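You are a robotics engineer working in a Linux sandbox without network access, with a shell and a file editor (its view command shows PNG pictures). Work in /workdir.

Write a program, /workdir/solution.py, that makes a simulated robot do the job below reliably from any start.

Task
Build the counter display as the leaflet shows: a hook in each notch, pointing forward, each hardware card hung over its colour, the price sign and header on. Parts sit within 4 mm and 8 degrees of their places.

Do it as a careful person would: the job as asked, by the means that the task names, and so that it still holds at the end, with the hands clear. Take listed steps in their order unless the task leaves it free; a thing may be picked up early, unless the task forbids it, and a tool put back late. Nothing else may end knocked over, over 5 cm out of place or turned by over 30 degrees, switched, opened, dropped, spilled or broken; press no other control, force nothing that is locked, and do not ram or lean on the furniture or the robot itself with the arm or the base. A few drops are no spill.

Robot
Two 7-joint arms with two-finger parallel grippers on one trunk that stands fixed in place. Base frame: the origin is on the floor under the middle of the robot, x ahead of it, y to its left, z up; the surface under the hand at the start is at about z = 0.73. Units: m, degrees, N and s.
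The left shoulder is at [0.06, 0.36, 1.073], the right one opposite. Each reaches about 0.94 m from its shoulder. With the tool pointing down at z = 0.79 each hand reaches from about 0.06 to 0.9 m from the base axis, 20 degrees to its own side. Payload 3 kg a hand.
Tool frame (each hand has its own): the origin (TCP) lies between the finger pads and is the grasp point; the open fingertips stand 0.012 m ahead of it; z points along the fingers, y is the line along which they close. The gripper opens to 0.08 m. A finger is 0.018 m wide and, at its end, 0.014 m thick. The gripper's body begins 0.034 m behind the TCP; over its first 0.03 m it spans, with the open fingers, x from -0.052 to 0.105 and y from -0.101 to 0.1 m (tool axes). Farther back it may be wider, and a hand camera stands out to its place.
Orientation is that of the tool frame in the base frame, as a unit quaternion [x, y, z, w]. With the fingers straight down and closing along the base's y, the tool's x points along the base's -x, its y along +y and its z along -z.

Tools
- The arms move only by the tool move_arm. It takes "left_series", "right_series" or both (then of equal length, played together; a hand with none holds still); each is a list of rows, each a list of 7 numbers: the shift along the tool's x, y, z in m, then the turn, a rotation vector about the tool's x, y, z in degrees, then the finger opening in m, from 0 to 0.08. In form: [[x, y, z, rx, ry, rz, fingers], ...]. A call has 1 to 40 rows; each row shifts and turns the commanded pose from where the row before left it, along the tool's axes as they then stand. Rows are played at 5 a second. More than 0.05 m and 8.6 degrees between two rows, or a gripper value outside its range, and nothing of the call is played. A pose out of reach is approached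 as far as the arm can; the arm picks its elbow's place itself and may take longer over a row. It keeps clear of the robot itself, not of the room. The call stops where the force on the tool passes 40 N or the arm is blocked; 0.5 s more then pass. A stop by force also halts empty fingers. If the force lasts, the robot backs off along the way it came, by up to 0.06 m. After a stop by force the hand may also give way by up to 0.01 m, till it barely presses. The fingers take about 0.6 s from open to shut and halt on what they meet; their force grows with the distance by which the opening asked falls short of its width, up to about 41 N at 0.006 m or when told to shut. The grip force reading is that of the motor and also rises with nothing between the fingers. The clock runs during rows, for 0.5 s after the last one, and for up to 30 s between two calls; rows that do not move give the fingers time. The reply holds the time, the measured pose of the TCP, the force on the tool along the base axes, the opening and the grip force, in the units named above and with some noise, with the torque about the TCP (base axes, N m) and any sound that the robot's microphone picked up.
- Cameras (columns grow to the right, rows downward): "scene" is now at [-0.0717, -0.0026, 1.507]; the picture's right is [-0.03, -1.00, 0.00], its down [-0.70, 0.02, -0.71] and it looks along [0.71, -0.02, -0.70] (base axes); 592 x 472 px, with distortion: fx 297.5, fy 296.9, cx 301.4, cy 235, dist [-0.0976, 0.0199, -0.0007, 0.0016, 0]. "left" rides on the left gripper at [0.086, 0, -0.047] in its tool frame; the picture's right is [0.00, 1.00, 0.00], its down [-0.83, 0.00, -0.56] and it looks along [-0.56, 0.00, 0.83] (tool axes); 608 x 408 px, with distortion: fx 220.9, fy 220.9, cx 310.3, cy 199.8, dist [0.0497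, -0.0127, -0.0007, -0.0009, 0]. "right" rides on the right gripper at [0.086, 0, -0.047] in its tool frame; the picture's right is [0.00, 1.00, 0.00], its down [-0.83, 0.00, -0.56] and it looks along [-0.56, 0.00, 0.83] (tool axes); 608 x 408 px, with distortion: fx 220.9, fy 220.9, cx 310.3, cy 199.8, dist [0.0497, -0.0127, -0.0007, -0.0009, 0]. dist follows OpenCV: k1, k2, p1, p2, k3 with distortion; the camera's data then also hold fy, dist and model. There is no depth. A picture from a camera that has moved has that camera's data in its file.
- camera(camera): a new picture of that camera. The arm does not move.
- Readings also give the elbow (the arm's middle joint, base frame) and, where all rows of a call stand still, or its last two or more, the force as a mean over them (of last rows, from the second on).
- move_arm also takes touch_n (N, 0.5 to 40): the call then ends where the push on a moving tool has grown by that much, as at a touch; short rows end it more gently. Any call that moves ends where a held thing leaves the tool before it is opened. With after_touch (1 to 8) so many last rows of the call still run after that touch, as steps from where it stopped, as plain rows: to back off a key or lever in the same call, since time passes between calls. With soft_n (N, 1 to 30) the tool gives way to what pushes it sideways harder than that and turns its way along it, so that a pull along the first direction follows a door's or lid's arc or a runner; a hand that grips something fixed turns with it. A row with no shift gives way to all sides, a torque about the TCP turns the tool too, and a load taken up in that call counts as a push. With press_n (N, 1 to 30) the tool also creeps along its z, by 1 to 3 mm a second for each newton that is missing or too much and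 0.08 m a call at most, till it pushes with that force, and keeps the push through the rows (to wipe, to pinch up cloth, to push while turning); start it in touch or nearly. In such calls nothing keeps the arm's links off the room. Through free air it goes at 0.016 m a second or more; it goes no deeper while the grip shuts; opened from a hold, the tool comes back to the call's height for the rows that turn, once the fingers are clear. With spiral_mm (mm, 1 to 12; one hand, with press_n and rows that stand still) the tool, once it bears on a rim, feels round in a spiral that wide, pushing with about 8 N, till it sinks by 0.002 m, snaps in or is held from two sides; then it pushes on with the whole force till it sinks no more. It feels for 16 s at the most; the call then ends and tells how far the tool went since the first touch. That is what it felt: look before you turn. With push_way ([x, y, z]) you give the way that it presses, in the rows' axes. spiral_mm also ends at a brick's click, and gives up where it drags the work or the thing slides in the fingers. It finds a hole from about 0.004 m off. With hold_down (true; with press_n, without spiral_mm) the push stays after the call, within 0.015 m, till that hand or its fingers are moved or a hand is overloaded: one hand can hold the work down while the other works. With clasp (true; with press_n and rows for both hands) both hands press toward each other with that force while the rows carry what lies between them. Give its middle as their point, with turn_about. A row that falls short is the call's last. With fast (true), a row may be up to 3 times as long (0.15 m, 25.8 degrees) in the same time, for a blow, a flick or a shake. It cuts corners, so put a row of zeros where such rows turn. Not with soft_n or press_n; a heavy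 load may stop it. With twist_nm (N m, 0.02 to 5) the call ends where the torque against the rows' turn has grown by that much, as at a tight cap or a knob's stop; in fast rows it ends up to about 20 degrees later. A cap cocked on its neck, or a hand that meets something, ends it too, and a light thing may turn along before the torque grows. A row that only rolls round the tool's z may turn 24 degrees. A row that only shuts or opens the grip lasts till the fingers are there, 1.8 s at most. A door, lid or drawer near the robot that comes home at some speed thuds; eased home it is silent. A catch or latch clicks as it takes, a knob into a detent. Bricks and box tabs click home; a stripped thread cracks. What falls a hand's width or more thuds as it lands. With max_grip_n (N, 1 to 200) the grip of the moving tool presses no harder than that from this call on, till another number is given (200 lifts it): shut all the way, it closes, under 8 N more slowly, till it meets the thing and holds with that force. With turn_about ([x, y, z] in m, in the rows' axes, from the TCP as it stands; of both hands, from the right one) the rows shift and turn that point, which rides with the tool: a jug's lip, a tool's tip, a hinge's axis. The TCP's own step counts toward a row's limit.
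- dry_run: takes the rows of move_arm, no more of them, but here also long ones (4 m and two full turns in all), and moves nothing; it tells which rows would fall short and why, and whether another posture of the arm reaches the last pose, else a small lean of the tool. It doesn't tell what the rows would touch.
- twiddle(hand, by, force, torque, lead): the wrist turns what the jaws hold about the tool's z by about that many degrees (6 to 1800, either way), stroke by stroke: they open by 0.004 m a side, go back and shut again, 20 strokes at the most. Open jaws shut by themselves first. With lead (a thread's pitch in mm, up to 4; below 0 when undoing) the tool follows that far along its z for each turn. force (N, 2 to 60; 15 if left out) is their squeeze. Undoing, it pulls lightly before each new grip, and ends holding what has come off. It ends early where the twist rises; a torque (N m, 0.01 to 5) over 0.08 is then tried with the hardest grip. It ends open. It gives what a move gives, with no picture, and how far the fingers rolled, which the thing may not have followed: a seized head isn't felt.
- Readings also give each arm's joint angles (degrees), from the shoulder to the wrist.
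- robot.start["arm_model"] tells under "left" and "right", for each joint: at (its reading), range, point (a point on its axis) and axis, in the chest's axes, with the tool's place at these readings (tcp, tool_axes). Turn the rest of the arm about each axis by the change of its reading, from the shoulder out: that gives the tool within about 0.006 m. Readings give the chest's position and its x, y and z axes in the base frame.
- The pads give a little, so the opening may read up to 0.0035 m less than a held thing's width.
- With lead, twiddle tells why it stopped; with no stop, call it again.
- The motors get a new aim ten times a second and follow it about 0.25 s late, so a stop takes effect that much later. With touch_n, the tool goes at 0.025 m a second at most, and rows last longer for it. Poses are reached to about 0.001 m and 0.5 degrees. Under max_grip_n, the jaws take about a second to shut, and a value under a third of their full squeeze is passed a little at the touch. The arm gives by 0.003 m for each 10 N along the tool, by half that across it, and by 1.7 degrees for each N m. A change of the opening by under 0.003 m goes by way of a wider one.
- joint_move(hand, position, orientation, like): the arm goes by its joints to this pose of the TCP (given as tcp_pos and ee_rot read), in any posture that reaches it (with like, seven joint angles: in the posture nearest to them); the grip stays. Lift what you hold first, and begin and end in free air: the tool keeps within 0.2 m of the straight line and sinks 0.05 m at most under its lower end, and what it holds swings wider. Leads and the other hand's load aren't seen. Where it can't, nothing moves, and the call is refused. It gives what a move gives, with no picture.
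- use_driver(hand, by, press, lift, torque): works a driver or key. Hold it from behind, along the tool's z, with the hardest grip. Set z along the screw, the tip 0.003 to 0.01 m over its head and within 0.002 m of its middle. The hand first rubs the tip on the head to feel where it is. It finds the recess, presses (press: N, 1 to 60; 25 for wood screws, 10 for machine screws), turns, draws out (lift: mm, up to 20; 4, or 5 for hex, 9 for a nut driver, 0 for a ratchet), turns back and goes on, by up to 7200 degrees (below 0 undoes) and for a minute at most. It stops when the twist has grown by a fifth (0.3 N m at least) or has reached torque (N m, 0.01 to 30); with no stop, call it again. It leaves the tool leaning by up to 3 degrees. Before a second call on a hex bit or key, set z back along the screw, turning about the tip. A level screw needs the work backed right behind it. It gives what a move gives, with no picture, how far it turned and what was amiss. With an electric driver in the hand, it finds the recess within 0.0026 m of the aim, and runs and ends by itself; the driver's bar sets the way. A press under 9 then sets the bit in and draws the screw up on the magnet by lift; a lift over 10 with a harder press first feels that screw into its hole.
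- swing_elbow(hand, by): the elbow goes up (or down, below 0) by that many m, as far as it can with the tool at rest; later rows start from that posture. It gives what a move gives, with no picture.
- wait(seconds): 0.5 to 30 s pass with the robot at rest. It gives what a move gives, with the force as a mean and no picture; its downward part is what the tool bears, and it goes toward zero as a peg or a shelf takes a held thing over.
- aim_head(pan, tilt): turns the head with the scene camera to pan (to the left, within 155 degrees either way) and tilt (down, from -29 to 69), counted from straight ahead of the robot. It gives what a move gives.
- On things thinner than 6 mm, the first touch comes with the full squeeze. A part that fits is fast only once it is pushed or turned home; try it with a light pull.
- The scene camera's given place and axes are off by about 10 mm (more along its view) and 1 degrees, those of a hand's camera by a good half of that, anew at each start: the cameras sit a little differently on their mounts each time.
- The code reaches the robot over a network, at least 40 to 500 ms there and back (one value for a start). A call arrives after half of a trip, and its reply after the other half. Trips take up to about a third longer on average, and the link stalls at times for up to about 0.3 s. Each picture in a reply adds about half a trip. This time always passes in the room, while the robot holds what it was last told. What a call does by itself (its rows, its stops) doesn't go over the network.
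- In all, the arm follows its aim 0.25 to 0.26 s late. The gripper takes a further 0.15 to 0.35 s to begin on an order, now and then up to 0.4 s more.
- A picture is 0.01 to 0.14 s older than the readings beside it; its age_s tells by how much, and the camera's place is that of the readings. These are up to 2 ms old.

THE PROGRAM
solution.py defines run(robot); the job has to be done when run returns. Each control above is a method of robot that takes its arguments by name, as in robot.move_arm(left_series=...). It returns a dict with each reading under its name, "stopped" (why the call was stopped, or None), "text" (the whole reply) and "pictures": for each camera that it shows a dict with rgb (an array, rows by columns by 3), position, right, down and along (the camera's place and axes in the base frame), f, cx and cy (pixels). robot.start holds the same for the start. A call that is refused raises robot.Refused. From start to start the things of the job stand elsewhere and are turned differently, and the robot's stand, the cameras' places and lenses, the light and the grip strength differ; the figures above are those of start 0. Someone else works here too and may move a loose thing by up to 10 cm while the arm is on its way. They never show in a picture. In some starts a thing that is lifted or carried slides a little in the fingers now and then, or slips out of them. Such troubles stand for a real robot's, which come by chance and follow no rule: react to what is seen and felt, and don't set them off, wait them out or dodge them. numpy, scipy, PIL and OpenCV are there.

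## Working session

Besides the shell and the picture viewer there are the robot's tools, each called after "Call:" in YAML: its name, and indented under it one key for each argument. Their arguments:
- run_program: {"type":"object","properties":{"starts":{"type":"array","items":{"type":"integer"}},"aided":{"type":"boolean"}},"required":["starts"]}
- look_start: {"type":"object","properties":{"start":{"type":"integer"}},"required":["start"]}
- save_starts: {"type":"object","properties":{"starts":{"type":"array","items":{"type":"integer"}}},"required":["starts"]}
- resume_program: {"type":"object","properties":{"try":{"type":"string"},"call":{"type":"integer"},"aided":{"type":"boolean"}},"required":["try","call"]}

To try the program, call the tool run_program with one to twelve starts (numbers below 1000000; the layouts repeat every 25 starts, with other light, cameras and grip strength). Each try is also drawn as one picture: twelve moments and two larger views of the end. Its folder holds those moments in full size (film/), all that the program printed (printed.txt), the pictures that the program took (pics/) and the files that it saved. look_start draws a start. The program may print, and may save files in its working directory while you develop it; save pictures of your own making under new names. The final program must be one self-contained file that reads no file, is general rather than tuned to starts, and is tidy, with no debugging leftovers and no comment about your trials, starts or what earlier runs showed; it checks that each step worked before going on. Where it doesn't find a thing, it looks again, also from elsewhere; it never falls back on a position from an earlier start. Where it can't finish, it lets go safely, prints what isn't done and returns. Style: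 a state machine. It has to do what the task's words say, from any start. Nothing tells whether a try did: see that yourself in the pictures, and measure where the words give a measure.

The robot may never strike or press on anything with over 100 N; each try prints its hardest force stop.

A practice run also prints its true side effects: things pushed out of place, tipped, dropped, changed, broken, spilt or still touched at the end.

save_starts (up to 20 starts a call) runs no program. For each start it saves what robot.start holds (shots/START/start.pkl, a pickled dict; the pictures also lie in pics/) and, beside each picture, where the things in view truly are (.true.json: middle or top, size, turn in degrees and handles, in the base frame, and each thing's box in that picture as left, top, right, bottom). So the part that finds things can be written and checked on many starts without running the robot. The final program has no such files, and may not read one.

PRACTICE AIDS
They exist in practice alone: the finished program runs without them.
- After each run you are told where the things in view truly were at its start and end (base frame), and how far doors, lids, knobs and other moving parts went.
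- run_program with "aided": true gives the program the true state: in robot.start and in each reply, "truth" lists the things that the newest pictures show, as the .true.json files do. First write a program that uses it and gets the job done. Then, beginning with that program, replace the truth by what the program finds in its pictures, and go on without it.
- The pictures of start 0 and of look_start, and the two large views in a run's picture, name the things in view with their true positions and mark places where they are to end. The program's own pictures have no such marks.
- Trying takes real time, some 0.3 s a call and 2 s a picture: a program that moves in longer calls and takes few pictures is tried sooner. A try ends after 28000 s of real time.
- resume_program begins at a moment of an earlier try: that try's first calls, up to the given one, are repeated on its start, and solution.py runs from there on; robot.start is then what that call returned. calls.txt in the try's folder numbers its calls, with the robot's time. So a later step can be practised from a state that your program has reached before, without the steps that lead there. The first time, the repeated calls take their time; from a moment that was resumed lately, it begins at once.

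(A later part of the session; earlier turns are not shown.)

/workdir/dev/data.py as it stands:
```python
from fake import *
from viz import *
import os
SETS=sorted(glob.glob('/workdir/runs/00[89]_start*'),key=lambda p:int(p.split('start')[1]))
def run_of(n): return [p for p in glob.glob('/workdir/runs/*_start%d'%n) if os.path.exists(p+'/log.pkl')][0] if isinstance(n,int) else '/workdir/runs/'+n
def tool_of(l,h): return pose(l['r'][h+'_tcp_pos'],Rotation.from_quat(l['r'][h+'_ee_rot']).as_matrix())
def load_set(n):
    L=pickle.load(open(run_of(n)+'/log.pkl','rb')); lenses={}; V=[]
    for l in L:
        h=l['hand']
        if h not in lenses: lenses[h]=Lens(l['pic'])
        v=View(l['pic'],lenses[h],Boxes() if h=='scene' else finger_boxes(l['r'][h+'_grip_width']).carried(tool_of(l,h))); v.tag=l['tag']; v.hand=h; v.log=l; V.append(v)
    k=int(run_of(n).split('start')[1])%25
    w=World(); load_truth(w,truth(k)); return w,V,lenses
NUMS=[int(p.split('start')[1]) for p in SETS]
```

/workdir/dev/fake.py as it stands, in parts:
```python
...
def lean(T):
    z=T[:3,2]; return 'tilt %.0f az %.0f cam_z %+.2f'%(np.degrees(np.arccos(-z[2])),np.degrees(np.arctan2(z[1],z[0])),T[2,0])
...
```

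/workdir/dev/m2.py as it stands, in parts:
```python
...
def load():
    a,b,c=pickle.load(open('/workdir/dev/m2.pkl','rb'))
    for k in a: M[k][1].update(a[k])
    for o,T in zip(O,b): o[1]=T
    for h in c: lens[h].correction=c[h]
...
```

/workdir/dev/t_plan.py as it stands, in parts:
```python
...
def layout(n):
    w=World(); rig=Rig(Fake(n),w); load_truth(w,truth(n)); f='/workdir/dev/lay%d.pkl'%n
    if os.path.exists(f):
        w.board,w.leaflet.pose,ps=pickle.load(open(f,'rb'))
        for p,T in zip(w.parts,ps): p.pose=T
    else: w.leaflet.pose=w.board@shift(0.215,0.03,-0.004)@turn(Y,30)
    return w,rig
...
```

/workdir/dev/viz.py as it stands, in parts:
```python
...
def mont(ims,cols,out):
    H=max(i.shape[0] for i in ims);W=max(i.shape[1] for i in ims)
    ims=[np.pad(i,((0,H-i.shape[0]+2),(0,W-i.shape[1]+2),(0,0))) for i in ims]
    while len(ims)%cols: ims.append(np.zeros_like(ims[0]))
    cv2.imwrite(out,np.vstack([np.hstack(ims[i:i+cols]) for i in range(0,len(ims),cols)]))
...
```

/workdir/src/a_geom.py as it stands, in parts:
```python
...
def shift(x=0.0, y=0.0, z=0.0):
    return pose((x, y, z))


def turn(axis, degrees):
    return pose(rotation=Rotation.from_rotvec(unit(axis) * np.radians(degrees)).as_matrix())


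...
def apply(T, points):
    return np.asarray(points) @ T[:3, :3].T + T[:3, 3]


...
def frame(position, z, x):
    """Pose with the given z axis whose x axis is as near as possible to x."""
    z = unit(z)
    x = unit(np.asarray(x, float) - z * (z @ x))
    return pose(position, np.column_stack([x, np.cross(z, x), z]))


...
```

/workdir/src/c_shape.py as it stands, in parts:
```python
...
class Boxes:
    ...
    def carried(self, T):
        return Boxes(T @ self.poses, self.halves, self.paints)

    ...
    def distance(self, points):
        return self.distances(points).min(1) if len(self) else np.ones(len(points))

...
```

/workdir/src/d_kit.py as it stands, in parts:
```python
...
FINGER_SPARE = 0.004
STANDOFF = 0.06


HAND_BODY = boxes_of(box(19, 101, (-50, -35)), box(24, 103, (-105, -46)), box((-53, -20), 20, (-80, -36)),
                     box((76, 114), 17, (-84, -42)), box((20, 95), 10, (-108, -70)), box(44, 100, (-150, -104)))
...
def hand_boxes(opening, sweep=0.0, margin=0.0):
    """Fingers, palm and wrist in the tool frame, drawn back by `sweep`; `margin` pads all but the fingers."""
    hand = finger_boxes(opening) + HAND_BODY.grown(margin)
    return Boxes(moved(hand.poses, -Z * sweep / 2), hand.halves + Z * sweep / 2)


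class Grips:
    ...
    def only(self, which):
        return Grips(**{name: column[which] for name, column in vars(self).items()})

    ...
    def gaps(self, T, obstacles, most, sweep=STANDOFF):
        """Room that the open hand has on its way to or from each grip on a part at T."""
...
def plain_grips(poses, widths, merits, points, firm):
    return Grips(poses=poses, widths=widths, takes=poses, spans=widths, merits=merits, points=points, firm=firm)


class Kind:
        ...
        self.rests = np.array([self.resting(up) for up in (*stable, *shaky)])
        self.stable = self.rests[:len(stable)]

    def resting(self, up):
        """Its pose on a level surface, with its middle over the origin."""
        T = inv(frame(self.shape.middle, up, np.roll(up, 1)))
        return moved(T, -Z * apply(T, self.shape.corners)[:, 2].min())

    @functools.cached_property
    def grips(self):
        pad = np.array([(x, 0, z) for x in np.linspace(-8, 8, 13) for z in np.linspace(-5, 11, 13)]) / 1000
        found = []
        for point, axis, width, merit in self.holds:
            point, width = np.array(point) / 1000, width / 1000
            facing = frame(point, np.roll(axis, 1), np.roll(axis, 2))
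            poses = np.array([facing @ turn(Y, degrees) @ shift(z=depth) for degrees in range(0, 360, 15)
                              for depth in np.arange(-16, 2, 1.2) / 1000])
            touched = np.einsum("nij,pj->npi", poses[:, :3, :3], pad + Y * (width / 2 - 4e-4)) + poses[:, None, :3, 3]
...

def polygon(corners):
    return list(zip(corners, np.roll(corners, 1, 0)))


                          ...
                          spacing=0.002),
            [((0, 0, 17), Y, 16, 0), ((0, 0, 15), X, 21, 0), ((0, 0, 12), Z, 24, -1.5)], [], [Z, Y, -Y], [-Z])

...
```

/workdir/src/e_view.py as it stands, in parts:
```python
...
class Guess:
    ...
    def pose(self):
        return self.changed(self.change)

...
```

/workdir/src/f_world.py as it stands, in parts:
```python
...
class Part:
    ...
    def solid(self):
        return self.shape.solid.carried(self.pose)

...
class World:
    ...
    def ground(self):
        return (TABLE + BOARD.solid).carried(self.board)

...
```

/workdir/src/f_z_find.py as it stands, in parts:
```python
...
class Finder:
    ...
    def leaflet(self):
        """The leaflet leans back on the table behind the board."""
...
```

```bash
cd /workdir; cat dev/f4.py dev/t_why.py dev/t_far.py; ls dev runs; cat solution.py
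```

```text
from f2 import *
def find_leaflet(w,V):
    g=Finder(w,w.leaflet,V).leaflet(); w.leaflet.pose=g.pose; return g
def err(tw,p):
    c=[q for q in tw.parts if q.name==p.name and q.pose is not None]
    if not c: return 'no truth',999
    q=min(c,key=lambda q:np.linalg.norm(q.middle-p.middle))
    d=(p.middle-q.middle)*1000; a=min(gap(q.pose@t,p.pose)[1] for t in p.kind.twins)*(abs(p.pose[2,:3]).max()>0.99)
    if p.kind is CARD: a=min(a,180-a)
    if p.kind is HOOK and abs(q.pose[2,1])>0.9: a=0; d=d*0.2
    return '%s %.0fdeg'%(d.round(1),a),np.linalg.norm(d)+a/3
VERB=os.environ.get('VERB')
if __name__=='__main__':
  for n in ([int(a) for a in sys.argv[1:]] or NUMS):
    tw,w,V=ready(n); t0=time.time(); g=find_leaflet(w,V); print(n,'leaflet %.2f'%(g.edge_support/g.edge_length)); ims=[]
    for p in w.parts:
        t=time.time(); F=Finder(w,p,V); seeds=F.seeds(10); t1=time.time(); g=F.search(seeds)
        if g is None: print('  ',p.name,'none',len(seeds)); continue
        p.pose=g.pose; e,bad=err(tw,p)
        if bad>4 or VERB: print('   %-12s gain/area %.2f area %5.0f edge %.2f doubt %.2f up %s %s %.1f+%.1fs'%(p.name,g.gain/g.area,g.area,g.edge_support/max(g.edge_length,1),1000*g.doubt(p.shape.corners),p.pose[2,:3].round(2),e,t1-t,time.time()-t1),'<<<' if bad>4 else '',flush=True)
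        for s,_ in F.best_sights(p.pose,2): ims.append(overlay2(s.view,[(p.shape,p.pose)],3 if p.kind in(HOOK,CARD,PRICE) else 1,(260,260)))
    mont(ims,7,'/workdir/v/f%d.png'%n); pickle.dump((w.board,w.leaflet.pose,[p.pose for p in w.parts]),open('/workdir/dev/lay%d.pkl'%(n%25),'wb'))
from t_plan import *
for n in map(int,sys.argv[1:]):
    w,rig=layout(n); B=w.board
    fixed=(HOLDERS+PLINTH.solid).carried(B)+w.leaflet.solid
    for p in w.parts:
        P=Planner(rig,p)
        if P.sources(): continue
        t=time.time(); f=lambda S:[(len(g),round(sc.max(),1)) for a,g,sc in S]
        a=f(P.sources(True)); t=time.time()-t
        Q=Planner(rig,p,fixed); ax=p.pose[:3,0 if p.kind is HOOK else 2 if p.kind is CARD else 1]
        print(n,p.name,(apply(inv(B),p.middle)*1000).round().astype(int),'yaw %.0f'%np.degrees(np.arctan2(ax[1],ax[0])),'pinned' if P.pinned() else '','askew',a,'%.1fs'%t,'| alone',f(Q.sources()),f(Q.sources(True)),flush=True)
from t_plan import *
for n,name,loc in [(0,'red card',(195,-254)),(1,'yellow card',(187,-218)),(2,'hook',(158,377)),(5,'green card',(175,-341)),(5,'hook',(162,315)),(6,'green card',(183,-340)),(8,'yellow card',(161,-148)),(13,'yellow card',(195,-290)),(18,'hook',(211,329)),(23,'crossbar',(161,-13)),(16,'red card',(173,-118)),(21,'red card',(153,19))]:
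    w,rig=layout(n); B=w.board
    p=min((p for p in w.parts if p.name==name),key=lambda p:np.linalg.norm(apply(inv(B),p.middle)[:2]*1000-loc))
    pts=apply(p.pose,p.shape.skin); c=apply(p.pose,(0,0,0.012) if p.kind is HOOK else (0,0,-0.012))
    a=min(rig.arms,key=lambda a:np.linalg.norm(c-a.chain.shoulder)); d=np.linalg.norm(pts-a.chain.shoulder,axis=1)
    print(n,name,'y0 %.2f'%B[1,3],c,'D %.3f (%.3f..%.3f)'%(np.linalg.norm(c-a.chain.shoulder),d.min(),d.max()),'az %.0f'%np.degrees(np.arctan2(*(c-a.chain.shoulder)[1::-1])),'leaflet',(inv(B)@w.leaflet.pose)[:2,3],'R',p.pose[:3,:3].T.round(2).tolist())
a=rig.arms[0]; print(a.chain.shoulder,np.degrees(a.chain.low),np.degrees(a.chain.high)); print(a.chain.points,a.chain.home)
dev:
__pycache__
ba.py
c1.py
c2.py
c3.py
c4.py
cal.pkl
col.pkl
common.py
data.py
exp1.py
exp2.py
explib.py
f1.py
f2.py
f3.py
f4.py
f5.py
f6.py
f7.py
fake.py
he005.pkl
k1.py
k2.py
k3.py
kin0.py
lay0.pkl
lay1.pkl
lay10.pkl
lay11.pkl
lay13.pkl
lay16.pkl
lay19.pkl
lay2.pkl
lay21.pkl
lay23.pkl
lay3.pkl
lay4.pkl
lay5.pkl
lay6.pkl
lay8.pkl
m0.py
m1.py
m2.pkl
m2.py
m3.py
o1.py
o2.py
sn.py
t_far.py
t_ik.py
t_kit.py
t_plan.py
t_why.py
viz.py

runs:
002_start1
004_start3
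005_start1
005_start3
006_start1
006_start12
007_start1
007_start12
008_start25
008_start26
008_start27
009_start28
009_start29
009_start30
009_start31
009_start33
009_start35
009_start36
009_start38
009_start41
009_start44
009_start46
009_start48
import sys; sys.path.insert(0,'/workdir/dev')
from exp2 import run
```

View /workdir/start0/pics/000_scene.png

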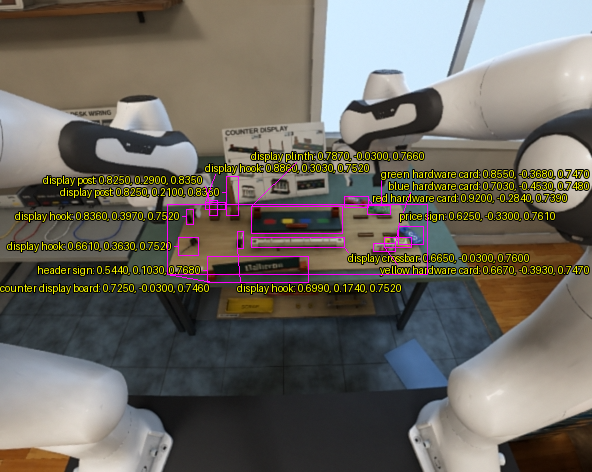

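```bash
cd /workdir; cp -r src /tmp/src_bak5; python - <<'EOF'
import re
p='src/d_kit.py'; s=open(p).read()
a=s.index('    @functools.cached_property\n    def grips'); b=s.index('def polygon')
s=s[:a]+'''    def pinch(self, poses, width):
        """For each tool pose in the part's frame: how well the pads hold it, whether at all, and whether firmly."""
        touched = np.einsum("nij,pj->npi", poses[:, :3, :3], PAD + Y * (width / 2 - 0.001)) + poses[:, None, :3, 3]
        touched = (self.shape.solid.distance(touched.reshape(-1, 3)) < 0).reshape(len(poses), -1)
        count = touched.sum(1)
        centre = touched @ PAD / np.maximum(count, 1)[:, None]
        spread = np.sqrt(np.maximum(touched @ (PAD ** 2).sum(1) / np.maximum(count, 1) - (centre ** 2).sum(1), 0))
        bite = np.where(touched, 0.012 - PAD[:, 2], 0).max(1)
        return (spread / 0.006 + np.minimum(bite, 0.012) / 0.012, count >= 3,
                (count >= 4) & (spread > 0.002) & (bite > 0.003))

    @functools.cached_property
    def grips(self):
        found = []
        for point, axis, width, merit in self.holds:
            point, width = np.array(point) / 1000, width / 1000
            facing = frame(point, np.roll(axis, 1), np.roll(axis, 2))
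            poses = np.array([facing @ turn(Y, degrees) @ shift(z=depth) for degrees in range(0, 360, 15)
                              for depth in np.arange(-20.8, 2, 1.2) / 1000])
            merits, held, firm = self.pinch(poses, width)
            free = held & (hand_boxes(width + 0.001, 0, 0.004).gaps(poses, self.shape.solid, 0.001) > 3e-4)
            found += [(poses[k] @ turn(Z, roll), width, merit + merits[k], point, firm[k] and merit > -1)
                      for k in np.flatnonzero(free) for roll in (0, 180)]
        grips = plain_grips(*map(np.array, zip(*found)))
        return grips.only(grips.gaps(np.eye(4), self.shape.solid, 0.001) > 3e-4)


'''+s[b:]
s=s.replace('''STANDOFF = 0.06


HAND_BODY''','''STANDOFF = 0.06
PAD = np.array([(x, 0, z) for x in np.linspace(-8, 8, 13) for z in np.linspace(-5, 11, 13)]) / 1000
HAND_BODY''')
s=s.replace('''[((0, 0, 17), Y, 16, 0), ((0, 0, 15), X, 21, 0), ((0, 0, 12), Z, 24, -1.5)], [], [Z, Y, -Y], [-Z])''','''[((0, 0, 17), Y, 16, 0), ((0, 0, 15), X, 21, 0)] + [((x, 0, 12), Z, 24, -1.5) for x in (-8, 8)]
            + [((x, 0, 3.3), axis, 3.2, -2) for x in (-26, -45) for axis in (Y, Z)],
            [], [Z, Y, -Y], [-Z])''')
open(p,'w').write(s)
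EOF
export OMP_NUM_THREADS=1; (python dev/t_why.py 0 1 2 4 5 6 > /tmp/a.txt &  python dev/t_why.py 8 13 16 18 21 23 > /tmp/b.txt; wait); cat /tmp/a.txt /tmp/b.txt; python - <<'EOF'
import json
d=json.load(open('/workdir/shots/0/pics/000_scene.true.json')); print([k for k in d]); print([ (t['name'],[k for k in t]) for t in d['things']][:3])
EOF
```

```text
0 hook [161 333  12] yaw -86  askew [] 0.2s | alone [(45, np.float64(1.1))] [(278, np.float64(-0.4))]
2 hook [158 377  21] yaw 25  askew [(4, np.float64(-4.3))] 0.2s | alone [(94, np.float64(-0.2))] [(394, np.float64(-1.7))]
4 hook [209 327   2] yaw -131  askew [] 0.1s | alone [] [(7, np.float64(-1.4))]
5 hook [162 315  21] yaw 54  askew [] 0.2s | alone [(49, np.float64(-0.8))] [(221, np.float64(-1.8))]
6 hook [138 266  12] yaw -96  askew [] 0.1s | alone [(12, np.float64(0.1))] [(28, np.float64(-1.1))]
8 red card [ 179 -256    6] yaw 39  askew [(7, np.float64(-1.7))] 0.1s | alone [(34, np.float64(0.6))] [(55, np.float64(-0.9))]
13 green card [-130 -211    7] yaw 98  askew [(28, np.float64(-0.5)), (33, np.float64(-0.3))] 0.3s | alone [(117, np.float64(1.0)), (260, np.float64(1.3))] [(351, np.float64(-0.5)), (429, np.float64(-0.2))]
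16 red card [ 173 -118    7] yaw -153  askew [] 0.1s | alone [(6, np.float64(-0.8))] [(12, np.float64(-1.8))]
16 green card [ 159 -177    7] yaw -151  askew [] 0.1s | alone [(12, np.float64(-0.4))] []
18 hook [211 329  -2] yaw -174  askew [] 0.1s | alone [] []
23 crossbar [161 -13  12] yaw 90  askew [(1, np.float64(-2.5))] 0.1s | alone [] [(1, np.float64(-2.5))]
['time_s', 'things']
[('display post', ['name', 'centre', 'size', 'yaw', 'tilt', 'foot_top_z', 'box']), ('display post', ['name', 'centre', 'size', 'yaw', 'tilt', 'foot_top_z', 'box']), ('display crossbar', ['name', 'centre', 'size', 'yaw', 'tilt', 'foot_top_z', 'box'])]
```

```bash
cd /workdir; export OMP_NUM_THREADS=1; cat > dev/t_far2.py <<'EOF'
from t_plan import *
for n,name,loc in [(18,'hook',(211,329)),(4,'hook',(209,327)),(23,'crossbar',(161,-13)),(16,'red card',(173,-118))]:
    w,rig=layout(n); B=w.board
    p=min((p for p in w.parts if p.name==name),key=lambda p:np.linalg.norm(apply(inv(B),p.middle)[:2]*1000-loc))
    print(n,name,B[:3,3],'origin',(inv(B)@p.pose)[:3,3]*1000,'R',p.pose[:3,:3].T.round(2).tolist(),'leaflet',(inv(B)@w.leaflet.pose)[:3,3])
    g=p.kind.grips; fixed=(HOLDERS+PLINTH.solid).carried(B)
    for a in rig.arms:
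        T=p.pose@g.poses
        al=T[:,:3,2]; arm=T[:,:3,3]-0.207*al-a.chain.shoulder; ah=(arm*al).sum(-1); L=np.linalg.norm(arm,axis=1)
        st=np.hypot(ah,np.sqrt(np.maximum(L**2-ah**2,0))-0.088)
        gg=g.gaps(p.pose,w.ground(),0.005); gf=g.gaps(p.pose,fixed,0.005); gl=g.gaps(p.pose,w.leaflet.solid,0.005)
        for tag,m in (('ground',gg>0.0007),('+fixed',(gg>0.0007)&(gf>0.0007)),('+leaflet',(gg>0.0007)&(gf>0.0007)&(gl>0.0007))):
            if m.any():
                k=np.flatnonzero(m)[st[m].argmin()]; print('  ',a.side,tag,m.sum(),'least stretch %.3f'%st[k],'n<.717',(st[m]<0.717).sum(),'w',g.widths[k],lean(T[k]))
EOF
python dev/t_far2.py; python - <<'EOF'
import sys; sys.path.insert(0,'/workdir/dev')
from data import *
ims=[]
for n,ks in ((29,(2,3)),(48,(4,11))):
    tw,V,l=load_set(n)
    ims+=[V[k].rgb[...,::-1] for k in ks]
mont(ims,2,'/workdir/v/a.png')
EOF
```

```text
18 hook [ 0.725 -0.13   0.74 ] origin [183.247 314.017  -2.   ] R [[-0.99, -0.1, 0.0], [0.0, -0.0, 1.0], [-0.1, 0.99, 0.0]] leaflet [ 0.215  0.03  -0.004]
   left ground 220 least stretch 0.707 n<.717 10 w 0.024 tilt 30 az 6 cam_z +0.50
   left +fixed 192 least stretch 0.728 n<.717 0 w 0.024 tilt 15 az 6 cam_z -0.26
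   left +leaflet 86 least stretch 0.728 n<.717 0 w 0.024 tilt 15 az 6 cam_z -0.26
   right ground 220 least stretch 0.859 n<.717 0 w 0.024 tilt 30 az 6 cam_z +0.50
   right +fixed 192 least stretch 0.873 n<.717 0 w 0.0032 tilt 30 az 6 cam_z +0.50
   right +leaflet 86 least stretch 0.873 n<.717 0 w 0.0032 tilt 30 az 6 cam_z +0.50
4 hook [ 0.725 -0.03   0.74 ] origin [189.765 305.133  -9.75 ] R [[-0.65, -0.76, 0.0], [0.76, -0.65, 0.0], [0.0, 0.0, 1.0]] leaflet [ 0.213 -0.015 -0.006]
   left ground 239 least stretch 0.689 n<.717 9 w 0.021 tilt 45 az -41 cam_z +0.71
   left +fixed 219 least stretch 0.729 n<.717 0 w 0.016 tilt 30 az 49 cam_z +0.50
   left +leaflet 191 least stretch 0.729 n<.717 0 w 0.016 tilt 30 az 49 cam_z +0.50
   right ground 239 least stretch 0.874 n<.717 0 w 0.016 tilt 45 az 49 cam_z +0.71
   right +fixed 219 least stretch 0.894 n<.717 0 w 0.016 tilt 30 az 49 cam_z +0.50
   right +leaflet 191 least stretch 0.894 n<.717 0 w 0.016 tilt 30 az 49 cam_z +0.50
23 crossbar [ 0.725 -0.08   0.74 ] origin [160.79  -13.031   0.306] R [[1.0, -0.01, 0.0], [0.01, 1.0, -0.0], [-0.0, 0.0, 1.0]] leaflet [ 0.244  0.072 -0.004]
   left ground 916 least stretch 0.770 n<.717 0 w 0.024 tilt 45 az -90 cam_z +0.71
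   left +fixed 705 least stretch 0.770 n<.717 0 w 0.024 tilt 45 az -90 cam_z +0.71
   left +leaflet 367 least stretch 0.770 n<.717 0 w 0.024 tilt 45 az -90 cam_z +0.71
   right ground 916 least stretch 0.745 n<.717 0 w 0.024 tilt 15 az 89 cam_z +0.26
   right +fixed 705 least stretch 0.745 n<.717 0 w 0.024 tilt 15 az 89 cam_z +0.26
   right +leaflet 367 least stretch 0.745 n<.717 0 w 0.024 tilt 15 az 89 cam_z +0.26
16 red card [ 0.726 -0.081  0.74 ] origin [ 173.054 -117.81     6.972] R [[0.26, -0.0, 0.96], [-0.42, 0.9, 0.12], [-0.87, -0.44, 0.23]] leaflet [ 0.239  0.031 -0.003]
   left ground 333 least stretch 0.864 n<.717 0 w 0.0444 tilt 40 az -80 cam_z +0.60
   left +fixed 229 least stretch 0.864 n<.717 0 w 0.0444 tilt 40 az -80 cam_z +0.60
   left +leaflet 35 least stretch 0.905 n<.717 0 w 0.046 tilt 18 az 48 cam_z -0.28
   right ground 333 least stretch 0.642 n<.717 55 w 0.046 tilt 47 az 32 cam_z +0.72
   right +fixed 229 least stretch 0.698 n<.717 6 w 0.046 tilt 18 az 48 cam_z -0.28
   right +leaflet 35 least stretch 0.698 n<.717 6 w 0.046 tilt 18 az 48 cam_z -0.28
```

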